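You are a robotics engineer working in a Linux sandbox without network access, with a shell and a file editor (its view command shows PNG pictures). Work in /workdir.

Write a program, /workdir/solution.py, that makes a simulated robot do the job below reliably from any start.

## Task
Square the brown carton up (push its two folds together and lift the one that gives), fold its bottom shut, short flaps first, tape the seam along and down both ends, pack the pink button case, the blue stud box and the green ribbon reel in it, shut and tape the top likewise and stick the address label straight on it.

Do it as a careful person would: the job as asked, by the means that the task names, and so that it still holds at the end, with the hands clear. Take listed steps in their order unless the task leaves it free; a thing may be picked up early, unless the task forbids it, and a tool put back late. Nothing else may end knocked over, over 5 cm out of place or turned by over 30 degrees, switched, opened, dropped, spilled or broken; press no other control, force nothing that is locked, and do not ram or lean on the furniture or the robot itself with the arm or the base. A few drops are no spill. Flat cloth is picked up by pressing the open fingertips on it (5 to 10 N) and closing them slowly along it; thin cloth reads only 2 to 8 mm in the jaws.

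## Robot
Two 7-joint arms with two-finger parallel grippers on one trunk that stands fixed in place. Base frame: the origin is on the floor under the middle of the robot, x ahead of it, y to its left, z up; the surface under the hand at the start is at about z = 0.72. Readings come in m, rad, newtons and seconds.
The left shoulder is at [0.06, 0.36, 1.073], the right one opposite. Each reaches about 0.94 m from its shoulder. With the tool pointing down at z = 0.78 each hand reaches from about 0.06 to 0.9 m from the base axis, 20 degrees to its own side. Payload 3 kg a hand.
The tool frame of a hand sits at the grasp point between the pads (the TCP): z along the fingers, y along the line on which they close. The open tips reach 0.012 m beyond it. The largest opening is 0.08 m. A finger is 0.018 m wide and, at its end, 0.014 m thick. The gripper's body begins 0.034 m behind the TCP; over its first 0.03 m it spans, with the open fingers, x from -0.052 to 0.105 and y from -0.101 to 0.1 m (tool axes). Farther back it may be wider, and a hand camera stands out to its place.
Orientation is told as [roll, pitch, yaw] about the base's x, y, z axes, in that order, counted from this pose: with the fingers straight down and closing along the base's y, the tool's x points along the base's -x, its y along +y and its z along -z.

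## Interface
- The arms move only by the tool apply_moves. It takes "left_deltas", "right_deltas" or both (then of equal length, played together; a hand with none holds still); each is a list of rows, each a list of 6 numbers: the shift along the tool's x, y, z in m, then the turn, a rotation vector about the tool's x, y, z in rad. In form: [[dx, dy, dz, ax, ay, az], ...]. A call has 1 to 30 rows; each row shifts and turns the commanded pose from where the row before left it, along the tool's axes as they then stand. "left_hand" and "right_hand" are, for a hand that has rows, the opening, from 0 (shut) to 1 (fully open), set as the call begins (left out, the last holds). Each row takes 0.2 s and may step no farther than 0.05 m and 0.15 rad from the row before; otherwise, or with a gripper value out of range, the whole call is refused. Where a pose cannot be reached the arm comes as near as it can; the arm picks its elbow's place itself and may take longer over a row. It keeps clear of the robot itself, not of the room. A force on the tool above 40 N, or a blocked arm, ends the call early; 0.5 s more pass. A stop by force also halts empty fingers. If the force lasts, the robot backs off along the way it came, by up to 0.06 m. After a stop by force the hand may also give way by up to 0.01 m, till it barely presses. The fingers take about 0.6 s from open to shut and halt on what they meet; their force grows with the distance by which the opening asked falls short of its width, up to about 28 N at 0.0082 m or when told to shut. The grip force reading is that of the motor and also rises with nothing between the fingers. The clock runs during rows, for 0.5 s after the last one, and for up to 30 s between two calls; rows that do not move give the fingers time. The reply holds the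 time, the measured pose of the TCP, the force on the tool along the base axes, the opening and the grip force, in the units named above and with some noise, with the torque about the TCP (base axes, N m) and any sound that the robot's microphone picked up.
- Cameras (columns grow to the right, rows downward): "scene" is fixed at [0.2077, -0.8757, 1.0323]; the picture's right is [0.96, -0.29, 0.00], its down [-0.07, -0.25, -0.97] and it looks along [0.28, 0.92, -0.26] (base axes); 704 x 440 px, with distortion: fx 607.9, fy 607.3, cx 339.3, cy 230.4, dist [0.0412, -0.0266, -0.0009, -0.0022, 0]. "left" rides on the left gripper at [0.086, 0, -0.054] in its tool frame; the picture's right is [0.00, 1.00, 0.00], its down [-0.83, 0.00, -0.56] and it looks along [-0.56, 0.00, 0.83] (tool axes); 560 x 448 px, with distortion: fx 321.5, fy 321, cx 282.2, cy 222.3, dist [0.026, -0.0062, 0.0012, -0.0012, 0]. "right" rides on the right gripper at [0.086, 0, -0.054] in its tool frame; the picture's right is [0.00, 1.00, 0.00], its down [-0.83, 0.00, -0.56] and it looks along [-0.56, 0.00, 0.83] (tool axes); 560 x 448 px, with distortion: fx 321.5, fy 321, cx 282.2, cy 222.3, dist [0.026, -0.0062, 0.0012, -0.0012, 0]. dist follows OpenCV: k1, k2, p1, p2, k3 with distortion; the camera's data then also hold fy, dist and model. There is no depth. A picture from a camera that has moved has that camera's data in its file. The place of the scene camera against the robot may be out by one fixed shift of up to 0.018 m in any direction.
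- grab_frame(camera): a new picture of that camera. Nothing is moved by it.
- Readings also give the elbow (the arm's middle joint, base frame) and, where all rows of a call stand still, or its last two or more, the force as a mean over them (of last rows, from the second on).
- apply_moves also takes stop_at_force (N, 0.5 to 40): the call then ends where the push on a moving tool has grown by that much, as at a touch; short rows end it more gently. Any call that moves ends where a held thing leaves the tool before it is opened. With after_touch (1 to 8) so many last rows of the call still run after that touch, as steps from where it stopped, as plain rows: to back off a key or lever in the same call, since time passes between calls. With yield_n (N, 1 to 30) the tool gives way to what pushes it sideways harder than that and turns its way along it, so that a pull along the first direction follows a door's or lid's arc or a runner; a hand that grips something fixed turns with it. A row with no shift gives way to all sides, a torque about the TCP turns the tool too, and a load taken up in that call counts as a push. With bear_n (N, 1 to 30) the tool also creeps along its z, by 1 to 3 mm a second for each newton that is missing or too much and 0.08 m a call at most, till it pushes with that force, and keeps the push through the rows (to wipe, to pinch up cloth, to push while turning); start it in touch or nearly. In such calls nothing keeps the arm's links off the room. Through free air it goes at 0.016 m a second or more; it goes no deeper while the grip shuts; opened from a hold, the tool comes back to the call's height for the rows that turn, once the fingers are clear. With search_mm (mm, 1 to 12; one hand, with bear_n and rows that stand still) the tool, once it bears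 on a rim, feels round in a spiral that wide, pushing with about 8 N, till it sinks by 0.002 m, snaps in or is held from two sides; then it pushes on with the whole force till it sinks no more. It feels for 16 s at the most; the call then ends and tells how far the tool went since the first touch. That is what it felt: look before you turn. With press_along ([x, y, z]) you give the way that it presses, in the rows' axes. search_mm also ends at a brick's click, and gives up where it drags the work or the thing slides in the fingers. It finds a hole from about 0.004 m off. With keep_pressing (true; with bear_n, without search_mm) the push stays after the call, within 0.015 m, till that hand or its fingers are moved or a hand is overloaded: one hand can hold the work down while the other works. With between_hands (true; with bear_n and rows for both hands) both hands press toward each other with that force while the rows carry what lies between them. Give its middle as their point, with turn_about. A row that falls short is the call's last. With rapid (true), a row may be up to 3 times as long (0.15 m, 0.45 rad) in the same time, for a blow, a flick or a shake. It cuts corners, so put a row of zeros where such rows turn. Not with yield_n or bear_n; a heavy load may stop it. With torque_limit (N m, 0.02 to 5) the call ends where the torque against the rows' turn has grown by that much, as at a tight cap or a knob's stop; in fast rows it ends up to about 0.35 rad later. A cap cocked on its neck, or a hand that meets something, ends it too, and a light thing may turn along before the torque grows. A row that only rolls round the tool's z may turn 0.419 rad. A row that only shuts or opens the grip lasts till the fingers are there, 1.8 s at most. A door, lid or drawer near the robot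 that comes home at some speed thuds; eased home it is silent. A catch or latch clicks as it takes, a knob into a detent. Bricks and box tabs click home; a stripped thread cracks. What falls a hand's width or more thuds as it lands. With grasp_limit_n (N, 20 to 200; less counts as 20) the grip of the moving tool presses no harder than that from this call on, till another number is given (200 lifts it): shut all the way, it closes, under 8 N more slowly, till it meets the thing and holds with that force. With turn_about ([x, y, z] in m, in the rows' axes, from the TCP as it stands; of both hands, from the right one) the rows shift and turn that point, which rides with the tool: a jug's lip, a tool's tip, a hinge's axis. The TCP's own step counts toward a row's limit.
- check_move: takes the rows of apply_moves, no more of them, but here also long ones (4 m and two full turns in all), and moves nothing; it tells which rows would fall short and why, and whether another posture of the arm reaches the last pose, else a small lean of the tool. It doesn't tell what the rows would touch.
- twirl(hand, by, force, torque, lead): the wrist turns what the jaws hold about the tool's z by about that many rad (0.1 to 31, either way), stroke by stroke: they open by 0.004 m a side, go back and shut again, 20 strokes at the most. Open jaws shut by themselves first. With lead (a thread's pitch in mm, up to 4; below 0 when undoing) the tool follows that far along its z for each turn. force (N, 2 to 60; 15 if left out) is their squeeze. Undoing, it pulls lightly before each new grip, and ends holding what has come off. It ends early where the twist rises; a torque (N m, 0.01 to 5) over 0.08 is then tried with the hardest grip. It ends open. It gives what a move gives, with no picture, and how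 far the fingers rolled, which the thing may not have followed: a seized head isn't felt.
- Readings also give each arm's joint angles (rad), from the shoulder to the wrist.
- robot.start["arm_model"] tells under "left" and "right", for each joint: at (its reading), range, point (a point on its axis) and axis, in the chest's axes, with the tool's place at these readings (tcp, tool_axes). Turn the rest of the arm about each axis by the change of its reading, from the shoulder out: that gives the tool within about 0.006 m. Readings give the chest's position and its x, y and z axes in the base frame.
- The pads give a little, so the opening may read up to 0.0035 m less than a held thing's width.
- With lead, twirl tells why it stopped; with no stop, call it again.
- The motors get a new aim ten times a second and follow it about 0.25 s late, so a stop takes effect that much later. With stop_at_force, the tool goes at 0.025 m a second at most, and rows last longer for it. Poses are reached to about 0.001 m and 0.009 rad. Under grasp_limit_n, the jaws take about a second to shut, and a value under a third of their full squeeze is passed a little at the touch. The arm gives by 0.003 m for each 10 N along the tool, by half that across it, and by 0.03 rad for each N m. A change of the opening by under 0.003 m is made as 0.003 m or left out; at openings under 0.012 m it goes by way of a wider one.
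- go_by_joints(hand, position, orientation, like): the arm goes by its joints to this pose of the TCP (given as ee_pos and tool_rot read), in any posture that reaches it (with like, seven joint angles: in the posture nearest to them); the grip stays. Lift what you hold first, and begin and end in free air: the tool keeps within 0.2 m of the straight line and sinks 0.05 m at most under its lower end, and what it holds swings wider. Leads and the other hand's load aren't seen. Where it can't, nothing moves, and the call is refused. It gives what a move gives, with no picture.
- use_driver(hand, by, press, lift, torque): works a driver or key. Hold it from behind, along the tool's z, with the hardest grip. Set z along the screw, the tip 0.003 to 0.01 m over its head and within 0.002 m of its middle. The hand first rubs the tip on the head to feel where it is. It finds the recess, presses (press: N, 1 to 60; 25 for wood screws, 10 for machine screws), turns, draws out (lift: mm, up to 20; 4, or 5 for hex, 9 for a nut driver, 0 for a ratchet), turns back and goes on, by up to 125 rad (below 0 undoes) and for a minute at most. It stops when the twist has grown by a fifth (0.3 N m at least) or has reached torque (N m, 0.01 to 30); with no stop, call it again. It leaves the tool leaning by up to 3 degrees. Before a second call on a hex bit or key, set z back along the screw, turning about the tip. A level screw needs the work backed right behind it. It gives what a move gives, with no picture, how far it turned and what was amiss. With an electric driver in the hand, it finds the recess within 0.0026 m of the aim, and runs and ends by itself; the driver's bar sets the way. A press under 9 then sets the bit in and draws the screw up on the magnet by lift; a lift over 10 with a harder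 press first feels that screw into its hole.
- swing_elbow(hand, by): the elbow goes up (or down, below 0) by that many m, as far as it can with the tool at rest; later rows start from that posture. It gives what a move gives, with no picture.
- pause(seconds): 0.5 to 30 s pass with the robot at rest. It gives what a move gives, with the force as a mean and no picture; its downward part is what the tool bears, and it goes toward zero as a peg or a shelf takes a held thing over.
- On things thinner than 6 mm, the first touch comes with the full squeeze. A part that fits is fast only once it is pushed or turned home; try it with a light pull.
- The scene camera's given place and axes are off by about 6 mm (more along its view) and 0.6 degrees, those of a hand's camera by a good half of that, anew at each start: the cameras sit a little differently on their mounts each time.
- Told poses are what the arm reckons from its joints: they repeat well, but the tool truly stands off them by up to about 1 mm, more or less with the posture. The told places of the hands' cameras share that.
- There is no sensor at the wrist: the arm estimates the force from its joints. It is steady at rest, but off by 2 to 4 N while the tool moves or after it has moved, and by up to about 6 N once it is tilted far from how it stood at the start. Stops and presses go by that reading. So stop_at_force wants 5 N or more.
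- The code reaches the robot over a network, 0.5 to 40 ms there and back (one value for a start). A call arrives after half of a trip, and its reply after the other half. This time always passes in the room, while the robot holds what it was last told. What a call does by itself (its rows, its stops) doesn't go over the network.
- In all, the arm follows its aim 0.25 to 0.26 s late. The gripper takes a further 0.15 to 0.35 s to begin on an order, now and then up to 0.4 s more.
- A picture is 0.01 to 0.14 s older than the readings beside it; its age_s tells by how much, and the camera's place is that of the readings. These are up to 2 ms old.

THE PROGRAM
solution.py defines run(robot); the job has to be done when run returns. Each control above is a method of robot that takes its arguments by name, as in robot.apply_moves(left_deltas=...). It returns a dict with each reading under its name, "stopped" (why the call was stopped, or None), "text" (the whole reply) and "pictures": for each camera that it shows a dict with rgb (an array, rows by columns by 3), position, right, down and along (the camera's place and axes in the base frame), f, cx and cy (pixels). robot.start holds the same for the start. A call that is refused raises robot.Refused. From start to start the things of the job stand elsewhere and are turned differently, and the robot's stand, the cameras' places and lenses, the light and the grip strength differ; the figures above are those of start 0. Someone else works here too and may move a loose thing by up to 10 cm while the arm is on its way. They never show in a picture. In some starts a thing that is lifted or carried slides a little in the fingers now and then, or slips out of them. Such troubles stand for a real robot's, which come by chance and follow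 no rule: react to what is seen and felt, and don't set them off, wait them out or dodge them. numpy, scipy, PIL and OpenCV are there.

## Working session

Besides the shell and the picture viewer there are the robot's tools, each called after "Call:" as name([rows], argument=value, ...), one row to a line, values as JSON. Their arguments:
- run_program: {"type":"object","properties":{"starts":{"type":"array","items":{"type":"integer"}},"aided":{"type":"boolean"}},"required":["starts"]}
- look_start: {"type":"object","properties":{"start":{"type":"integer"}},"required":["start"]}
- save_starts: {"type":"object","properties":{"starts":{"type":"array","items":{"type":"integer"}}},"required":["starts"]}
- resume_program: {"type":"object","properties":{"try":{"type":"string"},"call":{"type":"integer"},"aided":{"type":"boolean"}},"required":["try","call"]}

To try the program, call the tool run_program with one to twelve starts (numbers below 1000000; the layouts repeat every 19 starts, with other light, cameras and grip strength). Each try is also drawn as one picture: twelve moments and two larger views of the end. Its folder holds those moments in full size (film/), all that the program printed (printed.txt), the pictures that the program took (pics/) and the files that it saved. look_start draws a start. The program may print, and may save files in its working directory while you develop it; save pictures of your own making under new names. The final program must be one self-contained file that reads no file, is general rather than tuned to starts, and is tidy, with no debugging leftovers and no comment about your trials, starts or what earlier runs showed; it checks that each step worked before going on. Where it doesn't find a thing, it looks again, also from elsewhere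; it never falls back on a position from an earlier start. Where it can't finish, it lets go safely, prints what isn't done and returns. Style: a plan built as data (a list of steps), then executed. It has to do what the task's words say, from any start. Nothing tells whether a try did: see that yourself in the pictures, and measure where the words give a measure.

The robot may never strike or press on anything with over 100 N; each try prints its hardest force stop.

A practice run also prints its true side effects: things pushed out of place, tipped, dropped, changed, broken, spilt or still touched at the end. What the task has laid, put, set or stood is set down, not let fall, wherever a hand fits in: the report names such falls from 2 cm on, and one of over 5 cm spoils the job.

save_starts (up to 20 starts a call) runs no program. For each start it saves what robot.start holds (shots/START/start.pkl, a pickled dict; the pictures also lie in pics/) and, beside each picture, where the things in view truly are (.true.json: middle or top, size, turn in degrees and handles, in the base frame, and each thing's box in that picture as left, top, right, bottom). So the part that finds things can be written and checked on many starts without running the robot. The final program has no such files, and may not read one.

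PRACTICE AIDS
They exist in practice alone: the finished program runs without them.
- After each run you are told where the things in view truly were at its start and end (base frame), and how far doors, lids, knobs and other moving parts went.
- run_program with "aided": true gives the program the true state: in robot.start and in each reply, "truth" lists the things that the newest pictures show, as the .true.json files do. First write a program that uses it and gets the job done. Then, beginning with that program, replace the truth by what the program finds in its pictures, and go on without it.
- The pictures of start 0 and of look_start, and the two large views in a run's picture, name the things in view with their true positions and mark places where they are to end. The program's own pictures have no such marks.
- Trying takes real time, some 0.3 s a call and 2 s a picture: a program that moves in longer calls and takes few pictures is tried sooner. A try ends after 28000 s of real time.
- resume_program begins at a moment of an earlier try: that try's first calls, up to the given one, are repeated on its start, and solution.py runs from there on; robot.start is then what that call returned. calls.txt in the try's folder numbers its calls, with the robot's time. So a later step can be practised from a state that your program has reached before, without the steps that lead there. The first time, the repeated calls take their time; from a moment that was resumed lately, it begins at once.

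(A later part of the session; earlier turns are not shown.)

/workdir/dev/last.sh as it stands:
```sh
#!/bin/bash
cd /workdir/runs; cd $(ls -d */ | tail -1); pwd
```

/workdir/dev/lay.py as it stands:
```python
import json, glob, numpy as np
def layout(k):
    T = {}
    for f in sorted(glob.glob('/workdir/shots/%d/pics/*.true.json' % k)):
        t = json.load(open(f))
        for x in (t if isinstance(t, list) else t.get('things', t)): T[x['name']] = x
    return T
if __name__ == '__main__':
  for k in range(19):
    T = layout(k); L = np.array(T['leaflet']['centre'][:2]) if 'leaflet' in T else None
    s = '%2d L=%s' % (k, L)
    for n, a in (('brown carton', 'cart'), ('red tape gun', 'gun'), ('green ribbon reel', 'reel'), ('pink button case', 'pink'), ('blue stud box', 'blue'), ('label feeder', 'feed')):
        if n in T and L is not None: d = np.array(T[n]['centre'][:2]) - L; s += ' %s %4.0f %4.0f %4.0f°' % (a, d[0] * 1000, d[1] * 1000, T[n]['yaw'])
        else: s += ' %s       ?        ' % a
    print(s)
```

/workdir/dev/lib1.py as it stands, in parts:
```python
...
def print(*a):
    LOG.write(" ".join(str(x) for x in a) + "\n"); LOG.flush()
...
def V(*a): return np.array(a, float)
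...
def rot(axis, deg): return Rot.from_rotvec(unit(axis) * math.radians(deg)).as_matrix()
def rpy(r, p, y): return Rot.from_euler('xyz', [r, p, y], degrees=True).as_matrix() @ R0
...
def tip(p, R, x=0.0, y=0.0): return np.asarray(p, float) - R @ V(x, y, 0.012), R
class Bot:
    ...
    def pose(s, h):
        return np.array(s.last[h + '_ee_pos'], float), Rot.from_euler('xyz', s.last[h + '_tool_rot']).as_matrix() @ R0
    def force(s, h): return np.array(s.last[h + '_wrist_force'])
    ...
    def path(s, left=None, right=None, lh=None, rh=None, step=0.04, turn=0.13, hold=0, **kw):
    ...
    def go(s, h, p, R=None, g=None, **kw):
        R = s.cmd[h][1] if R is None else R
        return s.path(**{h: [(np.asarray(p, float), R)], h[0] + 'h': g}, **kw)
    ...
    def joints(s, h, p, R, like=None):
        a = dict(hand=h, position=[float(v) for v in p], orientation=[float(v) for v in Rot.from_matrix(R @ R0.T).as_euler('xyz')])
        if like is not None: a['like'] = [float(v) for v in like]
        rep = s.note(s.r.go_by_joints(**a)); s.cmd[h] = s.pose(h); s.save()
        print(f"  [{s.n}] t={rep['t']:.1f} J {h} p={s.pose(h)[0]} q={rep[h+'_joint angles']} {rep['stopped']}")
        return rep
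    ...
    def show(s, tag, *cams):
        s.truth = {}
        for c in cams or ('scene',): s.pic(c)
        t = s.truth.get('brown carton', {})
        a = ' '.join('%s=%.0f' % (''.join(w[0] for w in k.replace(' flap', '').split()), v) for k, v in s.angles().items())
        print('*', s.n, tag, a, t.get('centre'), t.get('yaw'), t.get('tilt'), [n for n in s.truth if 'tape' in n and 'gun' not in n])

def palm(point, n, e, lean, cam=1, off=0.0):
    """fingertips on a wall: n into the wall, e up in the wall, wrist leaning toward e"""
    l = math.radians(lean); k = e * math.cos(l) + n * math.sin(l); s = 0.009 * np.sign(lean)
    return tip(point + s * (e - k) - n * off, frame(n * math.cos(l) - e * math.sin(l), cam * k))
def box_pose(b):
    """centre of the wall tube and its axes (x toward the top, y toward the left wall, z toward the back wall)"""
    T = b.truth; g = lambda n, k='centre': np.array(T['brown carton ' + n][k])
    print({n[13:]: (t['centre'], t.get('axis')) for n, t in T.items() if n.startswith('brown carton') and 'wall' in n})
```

```bash
cd /workdir/dev; cat > e9.py <<'E'
def run(robot):
    b = Bot(robot, (24, 75))
    c0 = V(0.364, -0.1035, 0.72 + 0.105); R0c = rot(Z, 2.2)
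    def both(c, ph, off):
        R = R0c @ rot(Y, ph); e = R @ rot(Y, -45) @ Z
        return [palm(c + R @ V(0, sg * 0.1085, 0), -sg * R[:, 1], e, 20, 1, off) for sg in (1, -1)]
    def seq(L): return dict(left=[x[0] for x in L], right=[x[1] for x in L])
    up = lambda d: V(0, 0, d)
    b.quiet = True
    def st(tag):
        print(tag, b.last['t'], b.force('left'), b.force('right'), b.pose('left')[0], b.pose('right')[0]); return abs(b.force('left')[1]) > 7
    def mv(c, ph, **kw):
        q = globals()['print']; globals()['print'] = lambda *a: None
        b.path(**seq([both(c, ph, -0.007)]), **kw); globals()['print'] = q
    for d in (0.001, 0.002, 0.004, 0.007, 0.012):
        mv(c0 - up(d), 0, step=0.001, hold=1)
        if not st(('down', d)): return
    for d in (0.0, 0.03, 0.06):
        mv(c0 + up(d), 0, step=0.005, hold=1)
        if not st(('up', d)): return
    b.show(0, 'left', 'right', 'scene')
    for ph in (-5, -10, -15, -20, 0, 5, 10, 12, 14, 16, 18, 20, 30):
        mv(c0 + up(0.06), ph, turn=0.035, hold=1)
        if not st(('ph', ph)): return
        if ph >= 10: b.show(ph, 'left', 'right', 'scene')
E
cat lib1.py e9.py > ../solution.py
```

```text
(no output)
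```

Call:
resume_program(try="024_start8", call=75, aided=true)

```text
start 8: the program ran to its end; ended at 105 s after 26 calls; force stops 0; side effects: carton right is still touched; carton left is still touched; picture: runs/027_start8/film.png
truly, at the start (base frame, m): brown carton middle [0.363, -0.041, 0.722], turned -88.0 degrees; pink button case middle [0.306, 0.15, 0.735], turned 86.0 degrees; brown carton inside top [0.321, -0.042, 0.793], turned -88.0 degrees; blue stud box middle [0.434, 0.137, 0.736], turned -11.0 degrees; green ribbon reel middle [0.577, -0.101, 0.734], turned -7.0 degrees; address label middle [0.553, 0.198, 0.795], turned -106.0 degrees; label feeder middle [0.578, 0.191, 0.757], turned -106.0 degrees; brown carton back top flap middle [0.452, -0.177, 0.731], turned to 0.0 degrees (shut 90.0, open 0.0); leaflet middle [0.743, -0.11, 0.853], turned -90.0 degrees; brown carton back wall middle [0.368, -0.181, 0.731], turned to 178.0 degrees (shut 90.0, open 0.0); brown carton front top flap middle [0.447, -0.038, 0.722], turned to 0.0 degrees (shut 90.0, open 0.0); brown carton left top flap middle [0.441, -0.003, 0.728], turned to 0.0 degrees (shut 90.0, open 0.0); red tape gun middle [0.467, -0.401, 0.749], turned 3.0 degrees; brown carton left wall middle [0.362, -0.006, 0.728], turned to 2.0 degrees (shut 90.0, open 0.0); brown carton back bottom flap middle [0.285, -0.184, 0.731], turned to 0.0 degrees (shut 90.0, open 0.0); brown carton front bottom flap middle [0.279, -0.044, 0.722], turned to 0.0 degrees (shut 90.0, open 0.0)
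truly, at the end (base frame, m): brown carton middle [0.343, -0.091, 0.763], turned -82.0 degrees; pink button case middle [0.301, 0.167, 0.735], turned 93.0 degrees; blue stud box middle [0.436, 0.146, 0.736], turned -21.0 degrees; green ribbon reel middle [0.577, -0.101, 0.734], turned -7.0 degrees; address label middle [0.553, 0.198, 0.795], turned -106.0 degrees; brown carton right wall middle [0.369, -0.199, 0.861], turned to 68.5 degrees (shut 90.0, open 0.0); brown carton right bottom flap middle [0.29, -0.208, 0.871], turned to -0.0 degrees (shut 90.0, open 0.0); brown carton left wall middle [0.338, 0.005, 0.806], turned to 68.5 degrees (shut 90.0, open 0.0); brown carton right top flap middle [0.447, -0.191, 0.85], turned to -0.0 degrees (shut 90.0, open 0.0); brown carton left top flap middle [0.417, 0.014, 0.796], turned to -0.0 degrees (shut 90.0, open 0.0); brown carton back wall middle [0.363, -0.103, 0.904], turned to 111.5 degrees (shut 90.0, open 0.0); brown carton left bottom flap middle [0.26, -0.004, 0.817], turned to -0.0 degrees (shut 90.0, open 0.0); brown carton back top flap middle [0.446, -0.094, 0.893], turned to 0.0 degrees (shut 90.0, open 0.0); brown carton back bottom flap middle [0.281, -0.113, 0.915], turned to 0.0 degrees (shut 90.0, open 0.0); brown carton front top flap middle [0.426, -0.082, 0.752], turned to 1.2 degrees (shut 90.0, open 0.0); brown carton front bottom flap middle [0.261, -0.101, 0.774], turned to 0.1 degrees (shut 90.0, open 0.0)
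truly, parts that move: brown carton back top flap turns from 90 (shut) to 0 (open) degrees: 0 at the start, 0 to 0 on the way, 0 at the end; brown carton back wall turns from 90 (shut) to 0 (open) degrees: 178 at the start, 90.6 to 178 on the way, 111.5 at the end; brown carton front top flap turns from 90 (shut) to 0 (open) degrees: 0 at the start, 0 to 1.2 on the way, 1.2 at the end; brown carton left top flap turns from 90 (shut) to 0 (open) degrees: 0 at the start, 0 to 0 on the way, -0 at the end; brown carton left wall turns from 90 (shut) to 0 (open) degrees: 2 at the start, 2 to 89.4 on the way, 68.5 at the end; brown carton back bottom flap turns from 90 (shut) to 0 (open) degrees: 0 at the start, 0 to 0 on the way, 0 at the end; brown carton front bottom flap turns from 90 (shut) to 0 (open) degrees: 0 at the start, 0 to 0.1 on the way, 0.1 at the end; brown carton right wall turns from 90 (shut) to 0 (open) degrees: 86.3 at the start, 68.5 to 89.4 on the way, 68.5 at the end
```

```bash
cd /workdir; cat $(bash dev/last.sh)/log.txt
```

```text
('down', 0.001) 82.1 [ 2.6 15.6  8.8] [  1.2 -18.8   7.1] [0.3562 0.0194 0.8277] [ 0.3662 -0.2259  0.828 ]
('down', 0.002) 83.0 [ 2.4 16.2 11.8] [  1.  -19.1  11.5] [0.3563 0.0194 0.8277] [ 0.3663 -0.2259  0.8279]
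('down', 0.004) 84.1 [ 1.8 16.8 16. ] [  1.8 -19.   14.9] [0.3564 0.0191 0.8268] [ 0.3661 -0.2264  0.8266]
('down', 0.007) 85.4 [ 1.4 14.7 14.6] [  1.9 -19.1  15.8] [0.3565 0.0194 0.8239] [ 0.366  -0.2262  0.8242]
('down', 0.012) 87.1 [-0.2 14.  12.8] [  0.9 -16.4  15.1] [0.3563 0.0195 0.8184] [ 0.3662 -0.2263  0.8184]
('up', 0.0) 88.5 [ 2.  13.1 -1.7] [  1.5 -15.7   2.3] [0.3561 0.0199 0.8267] [ 0.3656 -0.2261  0.8282]
('up', 0.03) 90.4 [ 1.  12.5 -0.3] [  3.6 -15.6   2.5] [0.3563 0.0199 0.8562] [ 0.3658 -0.2258  0.8575]
('up', 0.06) 92.3 [ 1.9 13.2 -1.2] [  3.9 -16.    3.7] [0.3553 0.0198 0.886 ] [ 0.3665 -0.2258  0.8876]
* 86 0 bb=0 bt=0 bw=92 fb=0 ft=0 lb=-0 lt=-0 lw=88 rb=-0 rt=-0 rw=88 [0.365, -0.101, 0.79] -87.0 1 []
('ph', -5) 93.7 [ 3.  13.9  0.4] [  4.5 -15.5   3.3] [0.356  0.0198 0.8855] [ 0.366  -0.2257  0.8879]
('ph', -10) 95.0 [ 3.2 14.4 -0.6] [  3.9 -16.9   4. ] [0.356  0.0199 0.886 ] [ 0.3652 -0.2257  0.8871]
('ph', -15) 96.3 [ 1.9 13.  -1.1] [  3.5 -15.6   4.1] [0.356  0.0198 0.8852] [ 0.3658 -0.2258  0.8865]
('ph', -20) 97.6 [ 1.8 11.8  0.7] [  2.9 -15.8   3.3] [0.3555 0.0196 0.8848] [ 0.3651 -0.226   0.8866]
('ph', 0) 100.4 [ 1.9 13.7  1.3] [  4.  -15.3   3.8] [0.3565 0.0198 0.8865] [ 0.3668 -0.2259  0.8887]
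('ph', 5) 101.9 [ 1.4 15.9 -0.1] [  2.9 -14.9   2.6] [0.3574 0.02   0.8863] [ 0.3665 -0.2257  0.8885]
('ph', 10) 103.2 [ 1.1 12.1  0.1] [  2.9 -15.6   2.8] [0.3577 0.0203 0.8872] [ 0.3666 -0.2255  0.8889]
* 96 10 bb=0 bt=0 bw=91 fb=0 lb=-0 lt=-0 lw=89 rb=-0 rt=-0 rw=89 [0.349, -0.102, 0.791] -88.0 10 []
('ph', 12) 104.2 [ 0.3 12.8 -1.6] [  3.8 -13.5   0.3] [0.3576 0.02   0.8875] [ 0.3666 -0.2258  0.8892]
* 100 12 bb=0 bt=0 bw=91 fb=0 lb=-0 lt=-0 lw=89 rb=-0 rt=-0 rw=89 [0.346, -0.102, 0.792] -88.0 12 []
('ph', 14) 105.2 [ 2.1  1.  -0.3] [ 4.5 -2.8  3. ] [0.3573 0.0129 0.8884] [ 0.3672 -0.2198  0.889 ]
```

```bash
cd /workdir/dev; python3 lay.py | cut -c1-220; cat k1.py; cat e5.py | head -40
```

```text
 0 L=None cart       ?         gun       ?         reel       ?         pink       ?         blue       ?         feed       ?        
 1 L=[ 0.793 -0.16 ] cart       ?         gun -289 -270    3° reel -185   62 -102° pink -422  325   65° blue -310  267  115° feed -137  307 -110°
 2 L=[ 0.73  -0.221] cart       ?         gun -293 -235   14° reel -150  145   78° pink -376  350   -8° blue -270  289  -85° feed -153  324  -94°
 3 L=[ 0.743 -0.26 ] cart -343   91 -107° gun -287 -260    8° reel -145  149  -60° pink -402  290   -7° blue -300  301 -101° feed  -99  310  -71°
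 4 L=[ 0.793 -0.16 ] cart -316   69 -113° gun -288 -268    8° reel -136  170  -70° pink -416  351 -152° blue -311  298   89° feed -128  315  -91°
 5 L=None cart       ?         gun       ?         reel       ?         pink       ?         blue       ?         feed       ?        
 6 L=[ 0.743 -0.16 ] cart -307   83  -85° gun -188 -298   -2° reel -136  170  -70° pink -421  320   89° blue -332  268  -97° feed -155  311 -103°
 7 L=None cart       ?         gun       ?         reel       ?         pink       ?         blue       ?         feed       ?        
 8 L=[ 0.743 -0.11 ] cart -380   69  -88° gun -276 -291    3° reel -166    9   -7° pink -437  260   86° blue -309  247  -11° feed -165  301 -106°
 9 L=[ 0.828 -0.256] cart -342  112  -63° gun -294 -234    9° reel -359  398  -72° pink -387  294   51° blue -245  316   79° feed  -99  360  -90°
10 L=None cart       ?         gun       ?         reel       ?         pink       ?         blue       ?         feed       ?        
11 L=[ 0.843 -0.21 ] cart -355   66  -88° gun -288 -267    9° reel -189  203  152° pink -359  226  172° blue -373  304  172° feed -120  330  -91°
12 L=None cart       ?         gun       ?         reel       ?         pink       ?         blue       ?         feed       ?        
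13 L=None cart       ?         gun       ?         reel       ?         pink       ?         blue       ?         feed       ?        
14 L=[ 0.743 -0.21 ] cart -316   90  -90° gun -282 -266   10° reel -153   67  -70° pink -389  365  -18° blue -267  268   97° feed -160  305  -90°
15 L=[ 0.743 -0.31 ] cart -382   78  -86° gun -295 -244   18° reel -169  100  -80° pink -417  286  -61° blue -300  303  131° feed -171  314  -92°
16 L=[ 0.743 -0.16 ] cart -346   55  -84° gun -280 -291    2° reel -166  172  -59° pink -435  266 -179° blue -330  281  164° feed -132  312  -80°
17 L=[ 0.743 -0.21 ] cart       ?         gun -308 -242   11° reel -165   84  -79° pink -439  324   92° blue -323  265    4° feed -117  310  -70°
18 L=[ 0.746 -0.242] cart -370   41  -56° gun -296 -306    5° reel -200  141  -62° pink -383  242  105° blue -296  304  -97° feed -182  306  -90°
from kin import *
import sys
def gun_tool(o, Rg, psi, gx=-0.182):
    return o + Rg @ V(gx, 0.033, 0), Rg @ rot(Y, -psi) @ R0
def tape(c, gam, top, psi):
    Rz = rot(Z, 90 - gam)   # travel -x turned
    up = lambda b: Rz @ rot(Y, b) @ rot(X, 90)
    P = lambda s, z: V(c[0], c[1], z) + Rz @ V(s, 0, 0)
    return [gun_tool(P(0.121, top + 0.05), up(90), psi), gun_tool(P(0.121, top - 0.05), up(115), psi), gun_tool(P(0.11, top + 0.012), up(115), psi), gun_tool(P(0, top + 0.012), up(80), psi),
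            gun_tool(P(-0.11, top + 0.012), up(30), psi), gun_tool(P(-0.121, top - 0.05), up(30), psi), gun_tool(P(-0.121, top - 0.05), up(60), psi)]
for lx, ly in ((0.73, -0.11), (0.84, -0.31), (0.73, -0.31)):
  for gam in (0, 25, 45):
    for psi in (0, 25):
      for top in (0.82,):
        c = V(lx - 0.30, ly)
        ps = tape(c, gam, top, psi)
        o = track('right', [(V(0.5, -0.35, 1.05), rpy(0, 0, 0))] + ps, show=False, center=0.03)[1:]
        a = ARM['right']
        W = np.array([a.fk(q)[2][5] for q, e in o])
        # clearance of wrist point to the leaflet plane
        n = unit([-0.265, 0, 0.193]); cl = (W - V(lx - 0.096, 0, 0.72)) @ n
        Q = np.array([q for q, e in o])
        print(lx, ly, 'gam', gam, 'psi', psi, 'err %.3f' % max(e for q, e in o), 'margin %.2f' % min(a.margin(q) for q, e in o), 'leaf %.3f' % cl.min(), 'q5', Q[:, 4].min().round(2), Q[:, 4].max().round(2), 'q6', Q[:, 5].min().round(2), Q[:, 5].max().round(2), 'q7', Q[:, 6].min().round(2), Q[:, 6].max().round(2), 'q4', Q[:, 3].max().round(2))
def run(robot):
    b = Bot(robot)
    gp = V(-0.182, 0.033, 0); Rt = R0.copy()     # tool pose in the gun frame
    def tool(o, R): return o + R @ gp, R @ Rt
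    def upright(beta): return rot([0,0,1],2.2) @ rot([0, 1, 0], beta) @ rot([1, 0, 0], 90)
    def rep(tag):
        print('   ', tag, b.last['right_wrist_torque'], [l for l in b.last['text'].split('\n') if 'sound' in l or 'hear' in l])
        b.show(tag, 'left'); print('   ', [n for n in b.truth if 'tape' in n])
    Y = lambda x: -0.006 + (x - 0.362) * 0.038
    p, R = look(V(0.38, 0.22, 0.92), V(0.38, 0, 0.73), V(0, 1, -1))
    b.go('left', V(0.45, 0.25, 1.0), R); b.go('left', p, R)
    b.path(right=[tool(V(0.375, Y(0.375), 0.79), upright(80))], hold=2); rep('over')
    b.path(right=[tool(V(0.375, Y(0.375), 0.75), upright(80))], hold=2)
    b.path(right=[tool(V(0.375, Y(0.375), 0.7395), upright(80))], step=0.004, hold=4); rep('press')
    b.path(right=[tool(V(0.35, Y(0.35), 0.7395), upright(80))], step=0.004); rep('drag')
    b.path(right=[tool(V(0.30, Y(0.30), 0.7395), upright(80))], step=0.004); rep('drag')
    b.path(right=[tool(V(0.30, Y(0.30), 0.78), upright(80))], step=0.004); rep('lift')
```

```bash
cd /workdir/dev; cat > e10.py <<'E'
def square(b, c, Rc, show=False):
    W = lambda a, u, z: c + Rc @ V(a, u, z)
    def L(u, z, tilt): return tip(W(0, u, z), Rc @ rot(X, -tilt) @ rpy(0, 0, -90), -0.009)
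    def Rr(u, z, tilt): return tip(W(0, u, z), Rc @ rot(X, tilt) @ rpy(0, 0, -90), 0.009)
    def arc(a, r, off=0.0, tilt=20):
        t = math.radians(a); return Rr(-0.105 - r * math.cos(t) - off * math.sin(t), 0.0035 + r * math.sin(t) - off * math.cos(t), tilt)
    b.path(left=[L(0.115, 0.15, 8), L(0.115, 0.02, 8)], right=[Rr(-0.256, 0.15, 20), Rr(-0.256, 0.02, 20)], lh=0.6, rh=0.6)
    b.path(left=[L(0.115, 0.004, 8)], right=[Rr(-0.256, 0.0084, 20)], step=0.005, hold=1)
    b.path(left=[L(0.097, 0.002, 8)], right=[Rr(-0.237, 0.008, 20)], step=0.004, hold=1)
    b.path(left=[L(0.098, 0.003, 8), L(0.100, 0.003, 8), L(0.103, 0.004, 8), L(0.105, 0.004, 8)], right=[arc(5, 0.133), arc(10, 0.135), arc(20, 0.139), arc(30, 0.140)], step=0.004, hold=1)
    b.path(left=[L(0.104, 0.009, 22)], right=[arc(40, 0.140)], step=0.004, hold=1); b.show(40, 'right')
    b.path(left=[L(0.108, 0.009, 22)], right=[arc(50, 0.135, 0.002), arc(60, 0.13, 0.0035), arc(75, 0.13, 0.0035), arc(90, 0.13, 0.0035)], step=0.006, hold=1); b.show(90, 'right', 'scene')
    b.path(left=[L(0.112, 0.02, 22), L(0.16, 0.25, 0)], hold=1); b.show('left away', 'right', 'scene')
    for a in (100, 110, 120, 130, 135):
        b.path(right=[arc(a, 0.13, 0.0035, 20 - (a - 90) / 2)], step=0.006, hold=1); b.show(a, 'right', 'scene')
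    b.path(right=[arc(a, 0.13, 0.0035, 20 - max(0, a - 90) / 2) for a in (120, 105, 90, 75, 60)], step=0.01, hold=3); b.show('back', 'right', 'scene')
def run(robot):
    b = Bot(robot); b.quiet = True
    square(b, V(0.363, -0.041, 0.72), rot(Z, 2.2))
E
cat lib1.py e10.py > ../solution.py
```

```text
(no output)
```

Call:
run_program(starts=[27], aided=true)

```text
start 27: the program ran to its end; ended at 33 s after 30 calls; force stops 1, the hardest at 40 N; side effects: none; picture: runs/028_start27/film.png
truly, at the start (base frame, m): brown carton middle [0.363, -0.041, 0.722], turned -88.0 degrees; pink button case middle [0.306, 0.15, 0.735], turned 86.0 degrees; brown carton inside top [0.321, -0.042, 0.793], turned -88.0 degrees; blue stud box middle [0.434, 0.137, 0.736], turned -11.0 degrees; green ribbon reel middle [0.577, -0.101, 0.734], turned -7.0 degrees; address label middle [0.553, 0.198, 0.795], turned -106.0 degrees; brown carton back top flap middle [0.452, -0.177, 0.731], turned to 0.0 degrees (shut 90.0, open 0.0); label feeder middle [0.578, 0.191, 0.757], turned -106.0 degrees; brown carton back wall middle [0.368, -0.181, 0.731], turned to 178.0 degrees (shut 90.0, open 0.0); leaflet middle [0.743, -0.11, 0.853], turned -90.0 degrees; red tape gun middle [0.467, -0.401, 0.749], turned 3.0 degrees; brown carton front top flap middle [0.447, -0.038, 0.722], turned to 0.0 degrees (shut 90.0, open 0.0); brown carton left top flap middle [0.441, -0.003, 0.728], turned to 0.0 degrees (shut 90.0, open 0.0); brown carton back bottom flap middle [0.285, -0.184, 0.731], turned to 0.0 degrees (shut 90.0, open 0.0); brown carton left wall middle [0.362, -0.006, 0.728], turned to 2.0 degrees (shut 90.0, open 0.0); brown carton front bottom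 flap middle [0.279, -0.044, 0.722], turned to 0.0 degrees (shut 90.0, open 0.0)
truly, at the end (base frame, m): brown carton middle [0.363, -0.075, 0.722], turned -88.0 degrees; pink button case middle [0.306, 0.15, 0.735], turned 86.0 degrees; blue stud box middle [0.434, 0.137, 0.736], turned -11.0 degrees; green ribbon reel middle [0.577, -0.101, 0.734], turned -7.0 degrees; address label middle [0.553, 0.198, 0.795], turned -106.0 degrees; brown carton right wall middle [0.367, -0.19, 0.793], turned to 83.6 degrees (shut 90.0, open 0.0); brown carton right top flap middle [0.447, -0.187, 0.793], turned to -0.0 degrees (shut 90.0, open 0.0); brown carton right bottom flap middle [0.287, -0.193, 0.793], turned to -0.0 degrees (shut 90.0, open 0.0); brown carton back wall middle [0.364, -0.091, 0.865], turned to 96.4 degrees (shut 90.0, open 0.0); brown carton back top flap middle [0.448, -0.088, 0.865], turned to 0.0 degrees (shut 90.0, open 0.0); brown carton back bottom flap middle [0.28, -0.094, 0.865], turned to 0.0 degrees (shut 90.0, open 0.0); brown carton front bottom flap middle [0.279, -0.078, 0.722], turned to 0.2 degrees (shut 90.0, open 0.0); brown carton left wall middle [0.36, 0.024, 0.793], turned to 83.6 degrees (shut 90.0, open 0.0); brown carton left top flap middle [0.44, 0.026, 0.793], turned to 0.0 degrees (shut 90.0, open 0.0); brown carton left bottom flap middle [0.28, 0.021, 0.793], turned to 0.0 degrees (shut 90.0, open 0.0); red tape gun middle [0.467, -0.401, 0.749], turned 3.0 degrees
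truly, parts that move: brown carton back top flap turns from 90 (shut) to 0 (open) degrees: 0 at the start, 0 to 0 on the way, 0 at the end; brown carton back wall turns from 90 (shut) to 0 (open) degrees: 178 at the start, 45 to 178 on the way, 96.4 at the end; brown carton front top flap turns from 90 (shut) to 0 (open) degrees: 0 at the start, 0 to 0.1 on the way, 0.1 at the end; brown carton left top flap turns from 90 (shut) to 0 (open) degrees: 0 at the start, 0 to 0 on the way, 0 at the end; brown carton back bottom flap turns from 90 (shut) to 0 (open) degrees: 0 at the start, 0 to 0 on the way, 0 at the end; brown carton left wall turns from 90 (shut) to 0 (open) degrees: 2 at the start, 2 to 135 on the way, 83.6 at the end; brown carton front bottom flap turns from 90 (shut) to 0 (open) degrees: 0 at the start, 0 to 0.2 on the way, 0.2 at the end; brown carton left bottom flap turns from 90 (shut) to 0 (open) degrees: 0 at the start, 0 to 0 on the way, 0 at the end
```

```bash
cd /workdir; cat $(bash dev/last.sh)/log.txt
```

```text
  STOP 3 stopped in row 5 (left hand): the force on the tool passed its limit at 40 N (the readings
* 6 40 bb=0 bt=0 bw=140 fb=0 ft=0 lb=0 lt=0 lw=40 [0.364, -0.041, 0.725] -88.0 1 []
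  [7] l p=0.360 0.085 0.737 e=1.2 5.4 0.4 2.6d F=-0.8 24.6 -1.9 g=0.0479
  [7] r p=0.370 -0.165 0.872 e=2.7 -2.8 10.4 0.5d F=0.4 -12.5 25.5 g=0.0479 q=0.41 -0.12 0.17 2.85 0.99 0.38 1.20
* 9 90 bb=0 bt=0 bw=86 fb=0 lb=0 lt=0 lw=94 rb=-0 rt=-0 rw=94 [0.364, -0.051, 0.725] -88.0 2 []
* 12 left away bb=0 bt=0 bw=86 fb=0 lb=0 lt=0 lw=94 rb=-0 rt=-0 rw=94 [0.364, -0.051, 0.722] -88.0 0 []
  [13] r p=0.369 -0.137 0.869 e=2.7 2.0 7.9 0.9d F=1.9 2.2 18.4 g=0.0479
* 15 100 bb=0 bt=0 bw=76 fb=0 lb=0 lt=0 lw=104 rb=-0 rt=-0 rw=104 [0.364, -0.051, 0.722] -88.0 0 []
  [16] r p=0.368 -0.113 0.863 e=2.1 2.4 6.0 0.6d F=1.9 3.7 11.7 g=0.0479
* 18 110 bb=0 bt=0 bw=66 fb=0 ft=0 lb=0 lt=0 lw=114 rb=-0 rt=-0 rw=114 [0.364, -0.052, 0.722] -88.0 0 []
* 21 120 bb=0 bt=0 bw=55 fb=0 ft=0 lb=0 lt=0 lw=125 rb=-0 rt=-0 rw=125 [0.362, -0.057, 0.722] -88.0 0 []
* 24 130 bb=0 bt=0 bw=46 fb=0 ft=0 lb=0 lt=0 lw=134 rb=-0 rt=-0 rw=134 [0.361, -0.057, 0.722] -88.0 0 []
  [25] r p=0.365 -0.065 0.837 e=1.5 0.5 6.2 0.5d F=-0.8 -4.5 14.7 g=0.0479 q=1.64 0.22 -0.80 2.62 0.32 0.42 2.09
* 27 135 bb=0 bt=0 bw=45 fb=0 lb=0 lt=0 lw=135 rb=-0 rt=-0 rw=135 None None None []
* 30 back bb=0 bt=0 bw=96 fb=0 lb=0 lt=0 lw=84 rb=-0 rt=-0 rw=84 [0.363, -0.075, 0.722] -88.0 0 []
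```

```bash
cd /workdir/dev; cat > e11.py <<'E'
def run(robot):
    b = Bot(robot, (28, 30))
    c0 = V(0.363, -0.081, 0.72 + 0.105); R0c = rot(Z, 2.2)
    def both(c, ph, off):
        R = R0c @ rot(Y, ph); e = R @ rot(Y, -45) @ Z
        return [palm(c + R @ V(0, sg * 0.1085, 0), -sg * R[:, 1], e, 20, 1, off) for sg in (1, -1)]
    def seq(L): return dict(left=[x[0] for x in L], right=[x[1] for x in L])
    up = lambda d: V(0, 0, d)
    b.quiet = True
    b.go('right', V(0.45, -0.3, 1.0), rpy(0, 0, -60)); b.go('left', V(0.45, 0.15, 1.0))
    P = both(c0 + up(0.12) + X * 0.05, 45, 0.05)
    b.joints('right', *P[1], like=[-0.38, 0.08, 0.54, 2.6, 1.67, 0.72, -0.01]); b.path(left=[P[0]])
    b.path(**seq([both(c0 + up(0.03), 0, 0.03), both(c0, 0, 0.015)]), lh=0.6, rh=0.6)
    def st(tag):
        print(tag, b.last['t'], b.force('left'), b.force('right')); return abs(b.force('left')[1]) > 5
    def mv(c, ph, **kw):
        q = globals()['print']; globals()['print'] = lambda *a: None
        b.path(**seq([both(c, ph, -0.006)]), **kw); globals()['print'] = q
    mv(c0, 0, step=0.003, hold=1); st('squeeze')
    mv(c0 + up(0.065), 0, step=0.01, hold=1); st('up')
    for ph in (10, 20, 30, 45, 60, 75, 90):
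        mv(c0 + up(0.065) + X * ph / 1000, ph, turn=0.07, hold=1)
        if not st(('ph', ph)): return
    b.show(ph, 'left', 'right', 'scene'); box_pose(b)
E
cat lib1.py e11.py > ../solution.py
```

```text
(no output)
```

Call:
resume_program(try="028_start27", call=30, aided=true)

```text
start 27: the program ran to its end; ended at 56 s after 11 calls; force stops 1, the hardest at 40 N; side effects: none; picture: runs/029_start27/film.png
truly, at the start (base frame, m): brown carton middle [0.363, -0.041, 0.722], turned -88.0 degrees; pink button case middle [0.306, 0.15, 0.735], turned 86.0 degrees; brown carton inside top [0.321, -0.042, 0.793], turned -88.0 degrees; blue stud box middle [0.434, 0.137, 0.736], turned -11.0 degrees; green ribbon reel middle [0.577, -0.101, 0.734], turned -7.0 degrees; address label middle [0.553, 0.198, 0.795], turned -106.0 degrees; brown carton back top flap middle [0.452, -0.177, 0.731], turned to 0.0 degrees (shut 90.0, open 0.0); label feeder middle [0.578, 0.191, 0.757], turned -106.0 degrees; brown carton back wall middle [0.368, -0.181, 0.731], turned to 178.0 degrees (shut 90.0, open 0.0); leaflet middle [0.743, -0.11, 0.853], turned -90.0 degrees; red tape gun middle [0.467, -0.401, 0.749], turned 3.0 degrees; brown carton front top flap middle [0.447, -0.038, 0.722], turned to 0.0 degrees (shut 90.0, open 0.0); brown carton left top flap middle [0.441, -0.003, 0.728], turned to 0.0 degrees (shut 90.0, open 0.0); brown carton back bottom flap middle [0.285, -0.184, 0.731], turned to 0.0 degrees (shut 90.0, open 0.0); brown carton left wall middle [0.362, -0.006, 0.728], turned to 2.0 degrees (shut 90.0, open 0.0); brown carton front bottom flap middle [0.279, -0.044, 0.722], turned to 0.0 degrees (shut 90.0, open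 0.0)
truly, at the end (base frame, m): brown carton middle [0.367, -0.073, 0.722], turned -94.0 degrees; pink button case middle [0.306, 0.15, 0.735], turned 86.0 degrees; blue stud box middle [0.434, 0.137, 0.736], turned -11.0 degrees; green ribbon reel middle [0.577, -0.101, 0.734], turned -7.0 degrees; address label middle [0.553, 0.198, 0.795], turned -106.0 degrees; brown carton left wall middle [0.373, 0.025, 0.793], turned to 83.6 degrees (shut 90.0, open 0.0); brown carton right top flap middle [0.439, -0.193, 0.793], turned to -0.0 degrees (shut 90.0, open 0.0); brown carton left top flap middle [0.453, 0.02, 0.793], turned to -0.0 degrees (shut 90.0, open 0.0); brown carton back top flap middle [0.449, -0.095, 0.865], turned to 0.1 degrees (shut 90.0, open 0.0); brown carton right wall middle [0.359, -0.188, 0.793], turned to 83.6 degrees (shut 90.0, open 0.0); brown carton back wall middle [0.366, -0.089, 0.865], turned to 96.4 degrees (shut 90.0, open 0.0); brown carton left bottom flap middle [0.293, 0.031, 0.793], turned to -0.0 degrees (shut 90.0, open 0.0); brown carton right bottom flap middle [0.279, -0.183, 0.793], turned to -0.0 degrees (shut 90.0, open 0.0); brown carton back bottom flap middle [0.282, -0.083, 0.865], turned to 0.1 degrees (shut 90.0, open 0.0); brown carton front top flap middle [0.45, -0.079, 0.723], turned to 1.2 degrees (shut 90.0, open 0.0); brown carton front bottom flap middle [0.283, -0.068, 0.723], turned to 1.3 degrees (shut 90.0, open 0.0)
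truly, parts that move: brown carton back top flap turns from 90 (shut) to 0 (open) degrees: 0 at the start, 0 to 0.1 on the way, 0.1 at the end; brown carton back wall turns from 90 (shut) to 0 (open) degrees: 178 at the start, 45 to 178 on the way, 96.4 at the end; brown carton front top flap turns from 90 (shut) to 0 (open) degrees: 0 at the start, 0 to 1.2 on the way, 1.2 at the end; brown carton left top flap turns from 90 (shut) to 0 (open) degrees: 0 at the start, 0 to 0 on the way, -0 at the end; brown carton back bottom flap turns from 90 (shut) to 0 (open) degrees: 0 at the start, 0 to 0.1 on the way, 0.1 at the end; brown carton left wall turns from 90 (shut) to 0 (open) degrees: 2 at the start, 2 to 135 on the way, 83.6 at the end; brown carton front bottom flap turns from 90 (shut) to 0 (open) degrees: 0 at the start, 0 to 1.3 on the way, 1.3 at the end; brown carton left bottom flap turns from 90 (shut) to 0 (open) degrees: 0 at the start, 0 to 0 on the way, -0 at the end
```

```bash
cd /workdir; cat $(bash dev/last.sh)/log.txt
```

```text
  [33] t=39.1 J right p=[ 0.4199 -0.2538  0.9497] q=[-0.044, -0.028, -0.15, 2.67, 1.201, 1.368, 0.499] None
squeeze 49.0 [-4.  19.6  2.9] [  2.3 -11.1  -2.5]
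up 51.1 [-1.8 20.5 -1.4] [  1.4 -14.1  -1.7]
('ph', 10) 52.4 [-1.5 20.6 -0.6] [ -0.8 -12.2  -3.4]
('ph', 20) 53.7 [-1.4  9.3 -0.7] [ 0.  -3.2 -2.9]
('ph', 30) 55.0 [-2.5  7.8  0. ] [ 0.7 -1.5 -3.9]
('ph', 45) 56.5 [-2.5  4.  -1.2] [-0.6  2.3 -2.8]
```

```bash
cd /workdir/dev; cat > e11.py <<'E'
def square(b, c, Rc):
    W = lambda a, u, z: c + Rc @ V(a, u, z)
    def L(u, z, tilt): return tip(W(0, u, z), Rc @ rot(X, -tilt) @ rpy(0, 0, -90), -0.009)
    def Rr(u, z, tilt): return tip(W(0, u, z), Rc @ rot(X, tilt) @ rpy(0, 0, -90), 0.009)
    def arc(a, r, off=0.0, tilt=20):
        t = math.radians(a); return Rr(-0.105 - r * math.cos(t) - off * math.sin(t), 0.0035 + r * math.sin(t) - off * math.cos(t), tilt)
    b.path(left=[L(0.115, 0.15, 8), L(0.115, 0.02, 8)], right=[Rr(-0.256, 0.15, 20), Rr(-0.256, 0.02, 20)], lh=0.6, rh=0.6)
    b.path(left=[L(0.115, 0.004, 8)], right=[Rr(-0.256, 0.0084, 20)], step=0.005, hold=1)
    b.path(left=[L(0.100, 0.002, 8)], right=[Rr(-0.240, 0.008, 20)], step=0.004, hold=1); print(b.force('left'), b.force('right'))
    b.path(left=[L(0.100, 0.003, 8), L(0.101, 0.003, 8), L(0.103, 0.004, 8), L(0.105, 0.004, 8)], right=[arc(5, 0.135), arc(10, 0.136), arc(20, 0.139), arc(30, 0.140)], step=0.004, hold=1); b.show(30, 'right')
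    b.path(left=[L(0.104, 0.009, 22)], right=[arc(40, 0.140)], step=0.004, hold=1); b.show(40, 'right')
    b.path(left=[L(0.108, 0.009, 22)], right=[arc(a, 0.14) for a in (50, 60, 70, 80, 90)], step=0.006, hold=1); b.show(90, 'right', 'scene')
    b.path(left=[L(0.112, 0.02, 22), L(0.16, 0.25, 0)], hold=1)
    b.path(right=[arc(a, 0.138, 0, 20 - (a - 90) / 3) for a in (100, 110, 120, 130, 134)], step=0.006, hold=1); b.show(135, 'right', 'scene')
    b.path(right=[arc(a, 0.16, 0, 5) for a in (125, 105, 90)] + [arc(90, 0.25, 0, 5)], step=0.01, hold=3); b.show('back', 'right', 'scene')
def run(robot):
    b = Bot(robot); b.quiet = True
    b.show('start', 'left', 'right', 'scene'); t = b.truth['brown carton']
    square(b, V(*t['centre'][:2], 0.72), rot(Z, t['yaw'] + 90))
    t = b.truth['brown carton']; R0c = rot(Z, t['yaw'] + 90); c0 = V(*t['centre'][:2], 0.72 + 0.105) - Y * 0.005
    def both(c, ph, off):
        R = R0c @ rot(Y, ph); e = R @ rot(Y, -45) @ Z
        return [palm(c + R @ V(0, sg * 0.1085, 0), -sg * R[:, 1], e, 20, 1, off) for sg in (1, -1)]
    def seq(L): return dict(left=[x[0] for x in L], right=[x[1] for x in L])
    up = lambda d: V(0, 0, d)
    b.go('right', c0 + V(0.05, -0.2, 0.2), rpy(0, 0, -60)); b.go('left', c0 + V(0.05, 0.2, 0.2))
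    P = both(c0 + up(0.12) + X * 0.05, 45, 0.05)
    b.joints('right', *P[1], like=[-0.38, 0.08, 0.54, 2.6, 1.67, 0.72, -0.01]); b.path(left=[P[0]])
    b.path(**seq([both(c0 + up(0.03), 0, 0.03), both(c0, 0, 0.015)]), lh=0.6, rh=0.6)
    def st(tag):
        print(tag, b.last['t'], b.force('left'), b.force('right')); return b.force('left')[1] - b.force('right')[1] > 16
    def mv(c, ph, **kw):
        q = globals()['print']; globals()['print'] = lambda *a: None
        b.path(**seq([both(c, ph, -0.006)]), **kw); globals()['print'] = q
    mv(c0, 0, step=0.003, hold=1); st('squeeze')
    mv(c0 + up(0.065), 0, step=0.01, hold=1); st('up')
    for ph in (10, 20, 30, 45, 60, 75, 90):
        mv(c0 + up(0.065) + X * ph / 3000, ph, turn=0.07, hold=1)
        if not st(('ph', ph)): break
    b.show(ph, 'left', 'right', 'scene'); box_pose(b)
E
cat lib1.py e11.py > ../solution.py
```

```text
(no output)
```

Call:
run_program(starts=[14], aided=true)

```text
start 14: the program ran to its end; ended at 51 s after 31 calls; force stops 0; side effects: none; picture: runs/030_start14/film.png
truly, at the start (base frame, m): brown carton middle [0.427, -0.12, 0.722], turned -90.0 degrees; pink button case middle [0.354, 0.155, 0.735], turned -18.0 degrees; brown carton inside top [0.385, -0.12, 0.793], turned -90.0 degrees; blue stud box middle [0.476, 0.058, 0.736], turned 97.0 degrees; green ribbon reel middle [0.59, -0.143, 0.734], turned -70.0 degrees; address label middle [0.557, 0.095, 0.795], turned -90.0 degrees; brown carton back top flap middle [0.511, -0.26, 0.731], turned to 0.0 degrees (shut 90.0, open 0.0); brown carton back wall middle [0.427, -0.26, 0.731], turned to 178.0 degrees (shut 90.0, open 0.0); label feeder middle [0.583, 0.095, 0.757], turned -90.0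 degrees; brown carton back bottom flap middle [0.343, -0.26, 0.731], turned to 0.0 degrees (shut 90.0, open 0.0); red tape gun middle [0.461, -0.476, 0.749], turned 10.0 degrees; brown carton front top flap middle [0.511, -0.12, 0.722], turned to 0.0 degrees (shut 90.0, open 0.0); leaflet middle [0.743, -0.21, 0.853], turned -90.0 degrees; brown carton left top flap middle [0.507, -0.085, 0.728], turned to 0.0 degrees (shut 90.0, open 0.0); brown carton left wall middle [0.427, -0.085, 0.728], turned to 2.0 degrees (shut 90.0, open 0.0); brown carton front bottom flap middle [0.343, -0.12, 0.722], turned to 0.0 degrees (shut 90.0, open 0.0)
truly, at the end (base frame, m): brown carton middle [0.427, -0.125, 0.722], turned -90.0 degrees; pink button case middle [0.354, 0.155, 0.735], turned -18.0 degrees; brown carton inside top [0.385, -0.125, 0.793], turned -90.0 degrees; blue stud box middle [0.476, 0.062, 0.736], turned 96.0 degrees; green ribbon reel middle [0.59, -0.143, 0.734], turned -70.0 degrees; address label middle [0.557, 0.095, 0.795], turned -90.0 degrees; brown carton back wall middle [0.427, -0.265, 0.731], turned to 178.0 degrees (shut 90.0, open 0.0); brown carton left wall middle [0.427, -0.09, 0.728], turned to 2.0 degrees (shut 90.0, open 0.0); brown carton back top flap middle [0.511, -0.265, 0.731], turned to 0.0 degrees (shut 90.0, open 0.0); brown carton back bottom flap middle [0.343, -0.265, 0.731], turned to 0.0 degrees (shut 90.0, open 0.0); brown carton left top flap middle [0.507, -0.09, 0.728], turned to 0.0 degrees (shut 90.0, open 0.0); brown carton left bottom flap middle [0.347, -0.09, 0.728], turned to 0.0 degrees (shut 90.0, open 0.0); brown carton front top flap middle [0.511, -0.125, 0.722], turned to 0.0 degrees (shut 90.0, open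 0.0); brown carton front bottom flap middle [0.343, -0.125, 0.722], turned to 0.0 degrees (shut 90.0, open 0.0); label feeder middle [0.583, 0.095, 0.757], turned -90.0 degrees; red tape gun middle [0.465, -0.484, 0.749], turned 10.0 degrees
truly, parts that move: brown carton back top flap turns from 90 (shut) to 0 (open) degrees: 0 at the start, 0 to 0 on the way, 0 at the end; brown carton back wall turns from 90 (shut) to 0 (open) degrees: 178 at the start, 178 to 178 on the way, 178 at the end; brown carton back bottom flap turns from 90 (shut) to 0 (open) degrees: 0 at the start, 0 to 0 on the way, 0 at the end; brown carton front top flap turns from 90 (shut) to 0 (open) degrees: 0 at the start, 0 to 0 on the way, 0 at the end; brown carton left top flap turns from 90 (shut) to 0 (open) degrees: 0 at the start, 0 to 0 on the way, 0 at the end; brown carton left wall turns from 90 (shut) to 0 (open) degrees: 2 at the start, 2 to 2 on the way, 2 at the end; brown carton front bottom flap turns from 90 (shut) to 0 (open) degrees: 0 at the start, 0 to 0 on the way, 0 at the end; brown carton left bottom flap turns from 90 (shut) to 0 (open) degrees: 0 at the start, 0 to 0 on the way, 0 at the end
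```

```bash
cd /workdir; cat $(bash dev/last.sh)/log.txt
```

```text
* 3 start bb=0 bt=0 bw=178 fb=0 ft=0 lt=0 lw=2 [0.427, -0.12, 0.722] -90.0 0 []
  [5] r p=0.428 -0.388 0.740 e=1.0 0.2 3.1 1.4d F=-1.9 3.5 9.4 g=0.0481
  [6] l p=0.427 -0.005 0.733 e=0.5 4.5 0.7 0.5d F=-1.4 12.3 5.9 g=0.0481
  [6] r p=0.428 -0.378 0.739 e=0.6 -5.4 2.3 1.2d F=-1.2 -14.1 7.2 g=0.0481
[-1.4 12.3  5.9] [ -1.2 -14.1   7.2]
* 8 30 bb=0 bt=0 bw=178 fb=0 ft=0 lb=0 lt=0 lw=2 [0.427, -0.125, 0.722] -90.0 0 []
* 10 40 bb=0 bt=0 bw=178 fb=0 ft=0 lb=0 lt=0 lw=2 [0.427, -0.125, 0.722] -90.0 0 []
* 13 90 bb=0 bt=0 bw=178 fb=0 ft=0 lb=0 lt=0 lw=2 [0.427, -0.125, 0.722] -90.0 0 []
* 17 135 bb=0 bt=0 bw=178 fb=0 ft=0 lb=0 lt=0 lw=2 [0.427, -0.125, 0.722] -90.0 0 []
* 20 back bb=0 bt=0 bw=178 fb=0 ft=0 lb=0 lt=0 lw=2 [0.427, -0.125, 0.722] -90.0 0 []
  [23] t=37.7 J right p=[ 0.4768 -0.3032  0.9502] q=[-0.604, 0.122, 0.314, 2.48, 1.124, 1.389, 0.541] None
squeeze 47.6 [-4.3  0.   3.1] [0.  1.7 0.6]
up 49.8 [-2.6 -0.4  3. ] [-0.1  0.5 -0.7]
('ph', 10) 51.1 [-1.9 -0.2  1.8] [ 0.   0.7 -1.8]
* 31 10 bb=0 bt=0 bw=178 fb=0 ft=0 lb=0 lt=0 lw=2 [0.427, -0.125, 0.722] -90.0 0 []
{'back wall': ([0.427, -0.265, 0.731], [-1.0, 0.0, 0.0]), 'left wall': ([0.427, -0.09, 0.728], [-1.0, 0.0, 0.0])}
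```

Call:
run_program(starts=[6], aided=true)

```text
start 6: the program ran to its end; ended at 53 s after 32 calls; force stops 0; side effects: carton right is still touched; carton left is still touched; picture: runs/031_start6/film.png
truly, at the start (base frame, m): brown carton middle [0.436, -0.077, 0.722], turned -85.0 degrees; pink button case middle [0.322, 0.16, 0.735], turned 89.0 degrees; brown carton inside top [0.394, -0.08, 0.793], turned -85.0 degrees; blue stud box middle [0.411, 0.108, 0.736], turned -97.0 degrees; green ribbon reel middle [0.607, 0.01, 0.734], turned -70.0 degrees; address label middle [0.563, 0.157, 0.795], turned -103.0 degrees; leaflet middle [0.743, -0.16, 0.853], turned -90.0 degrees; brown carton back top flap middle [0.531, -0.209, 0.731], turned to 0.0 degrees (shut 90.0, open 0.0); label feeder middle [0.588, 0.151, 0.757], turned -103.0 degrees; brown carton back wall middle [0.447, -0.216, 0.731], turned to 178.0 degrees (shut 90.0, open 0.0); red tape gun middle [0.555, -0.458, 0.749], turned -2.0 degrees; brown carton front top flap middle [0.52, -0.07, 0.722], turned to 0.0 degrees (shut 90.0, open 0.0); brown carton left top flap middle [0.513, -0.035, 0.728], turned to 0.0 degrees (shut 90.0, open 0.0); brown carton back bottom flap middle [0.364, -0.223, 0.731], turned to 0.0 degrees (shut 90.0, open 0.0); brown carton left wall middle [0.433, -0.042, 0.728], turned to 2.0 degrees (shut 90.0, open 0.0); brown carton front bottom flap middle [0.353, -0.083, 0.722], turned to 0.0 degrees (shut 90.0, open 0.0)
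truly, at the end (base frame, m): brown carton middle [0.421, -0.039, 0.764], turned -76.0 degrees; pink button case middle [0.322, 0.16, 0.735], turned 89.0 degrees; blue stud box middle [0.41, 0.116, 0.736], turned -94.0 degrees; green ribbon reel middle [0.607, 0.01, 0.734], turned -70.0 degrees; address label middle [0.563, 0.157, 0.795], turned -103.0 degrees; brown carton right wall middle [0.461, -0.149, 0.857], turned to 66.4 degrees (shut 90.0, open 0.0); brown carton right bottom flap middle [0.384, -0.165, 0.871], turned to -0.0 degrees (shut 90.0, open 0.0); brown carton left wall middle [0.41, 0.053, 0.81], turned to 66.4 degrees (shut 90.0, open 0.0); brown carton right top flap middle [0.538, -0.133, 0.843], turned to -0.0 degrees (shut 90.0, open 0.0); brown carton left top flap middle [0.487, 0.068, 0.796], turned to 1.4 degrees (shut 90.0, open 0.0); brown carton back wall middle [0.449, -0.057, 0.903], turned to 113.6 degrees (shut 90.0, open 0.0); brown carton left bottom flap middle [0.333, 0.037, 0.824], turned to -0.0 degrees (shut 90.0, open 0.0); brown carton back bottom flap middle [0.369, -0.074, 0.918], turned to 0.1 degrees (shut 90.0, open 0.0); brown carton back top flap middle [0.53, -0.04, 0.889], turned to -1.0 degrees (shut 90.0, open 0.0); brown carton front top flap middle [0.502, -0.021, 0.75], turned to 1.1 degrees (shut 90.0, open 0.0); brown carton front bottom flap middle [0.34, -0.056, 0.778], turned to 0.3 degrees (shut 90.0, open 0.0)
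truly, parts that move: brown carton back top flap turns from 90 (shut) to 0 (open) degrees: 0 at the start, -2.1 to 0.1 on the way, -1 at the end; brown carton back wall turns from 90 (shut) to 0 (open) degrees: 178 at the start, 45 to 178 on the way, 113.6 at the end; brown carton front top flap turns from 90 (shut) to 0 (open) degrees: 0 at the start, 0 to 1.1 on the way, 1.1 at the end; brown carton left top flap turns from 90 (shut) to 0 (open) degrees: 0 at the start, 0 to 5.3 on the way, 1.4 at the end; brown carton back bottom flap turns from 90 (shut) to 0 (open) degrees: 0 at the start, 0 to 0.1 on the way, 0.1 at the end; brown carton left wall turns from 90 (shut) to 0 (open) degrees: 2 at the start, 2 to 135 on the way, 66.4 at the end; brown carton front bottom flap turns from 90 (shut) to 0 (open) degrees: 0 at the start, 0 to 0.3 on the way, 0.3 at the end; brown carton left bottom flap turns from 90 (shut) to 0 (open) degrees: 0 at the start, 0 to 0 on the way, -0 at the end
```

```bash
cd /workdir; cat $(bash dev/last.sh)/log.txt
```

```text
* 3 start bb=0 bt=0 bw=178 fb=0 ft=0 lt=0 lw=2 [0.436, -0.077, 0.722] -85.0 0 []
  [6] l p=0.427 0.037 0.734 e=0.2 4.3 1.7 0.6d F=-2.0 11.7 9.0 g=0.048
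  [6] r p=0.458 -0.334 0.737 e=0.4 -4.9 0.6 0.5d F=0.2 -12.0 1.1 g=0.048
[-2.  11.7  9. ] [  0.2 -12.    1.1]
* 8 30 bb=0 bt=0 bw=157 fb=0 ft=0 lb=0 lt=0 lw=23 [0.436, -0.075, 0.726] -85.0 2 []
  [9] l p=0.426 0.040 0.740 e=-0.0 0.6 2.9 1.8d F=-1.1 0.2 9.3 g=0.048
* 10 40 bb=0 bt=0 bw=138 fb=0 ft=0 lb=0 lt=0 lw=42 [0.437, -0.077, 0.726] -85.0 2 []
  [11] l p=0.426 0.044 0.740 e=0.4 0.4 3.2 1.7d F=-2.2 0.4 9.7 g=0.048
* 13 90 bb=0 bt=0 bw=72 fb=0 ft=0 lb=0 lt=0 lw=108 rb=-0 rt=-0 rw=108 [0.442, -0.122, 0.726] -85.0 1 []
* 17 135 bb=0 bt=-2 bw=45 fb=0 ft=0 lb=0 lt=5 lw=135 rb=-0 rt=-0 rw=135 [0.439, -0.079, 0.722] -86.0 0 []
* 20 back bb=0 bt=-1 bw=101 fb=0 ft=0 lb=0 lt=1 lw=79 rb=-0 rt=-0 rw=79 [0.438, -0.053, 0.722] -85.0 0 []
  [23] t=38.2 J right p=[ 0.5032 -0.2305  0.9495] q=[-0.487, 0.19, 0.391, 2.402, 1.182, 1.318, 0.592] None
squeeze 48.2 [-2.8 14.4  6.6] [  0.4 -16.2   7. ]
up 50.3 [-2.  14.1  5. ] [  1.1 -15.4   3. ]
('ph', 10) 51.7 [-2.  14.9  3.1] [  0.8 -15.1   3.4]
('ph', 20) 53.0 [0.3 0.  4.3] [-0.6 -1.2  2.9]
* 32 20 bb=0 bt=-1 bw=114 fb=0 ft=1 lb=-0 lt=1 lw=66 rb=-0 rt=-0 rw=66 [0.421, -0.039, 0.764] -76.0 17 []
{'right wall': ([0.461, -0.149, 0.857], [-0.96, -0.2, 0.17]), 'left wall': ([0.41, 0.053, 0.81], [-0.96, -0.2, 0.17]), 'back wall': ([0.449, -0.057, 0.903], [-0.96, -0.2, 0.17])}
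```

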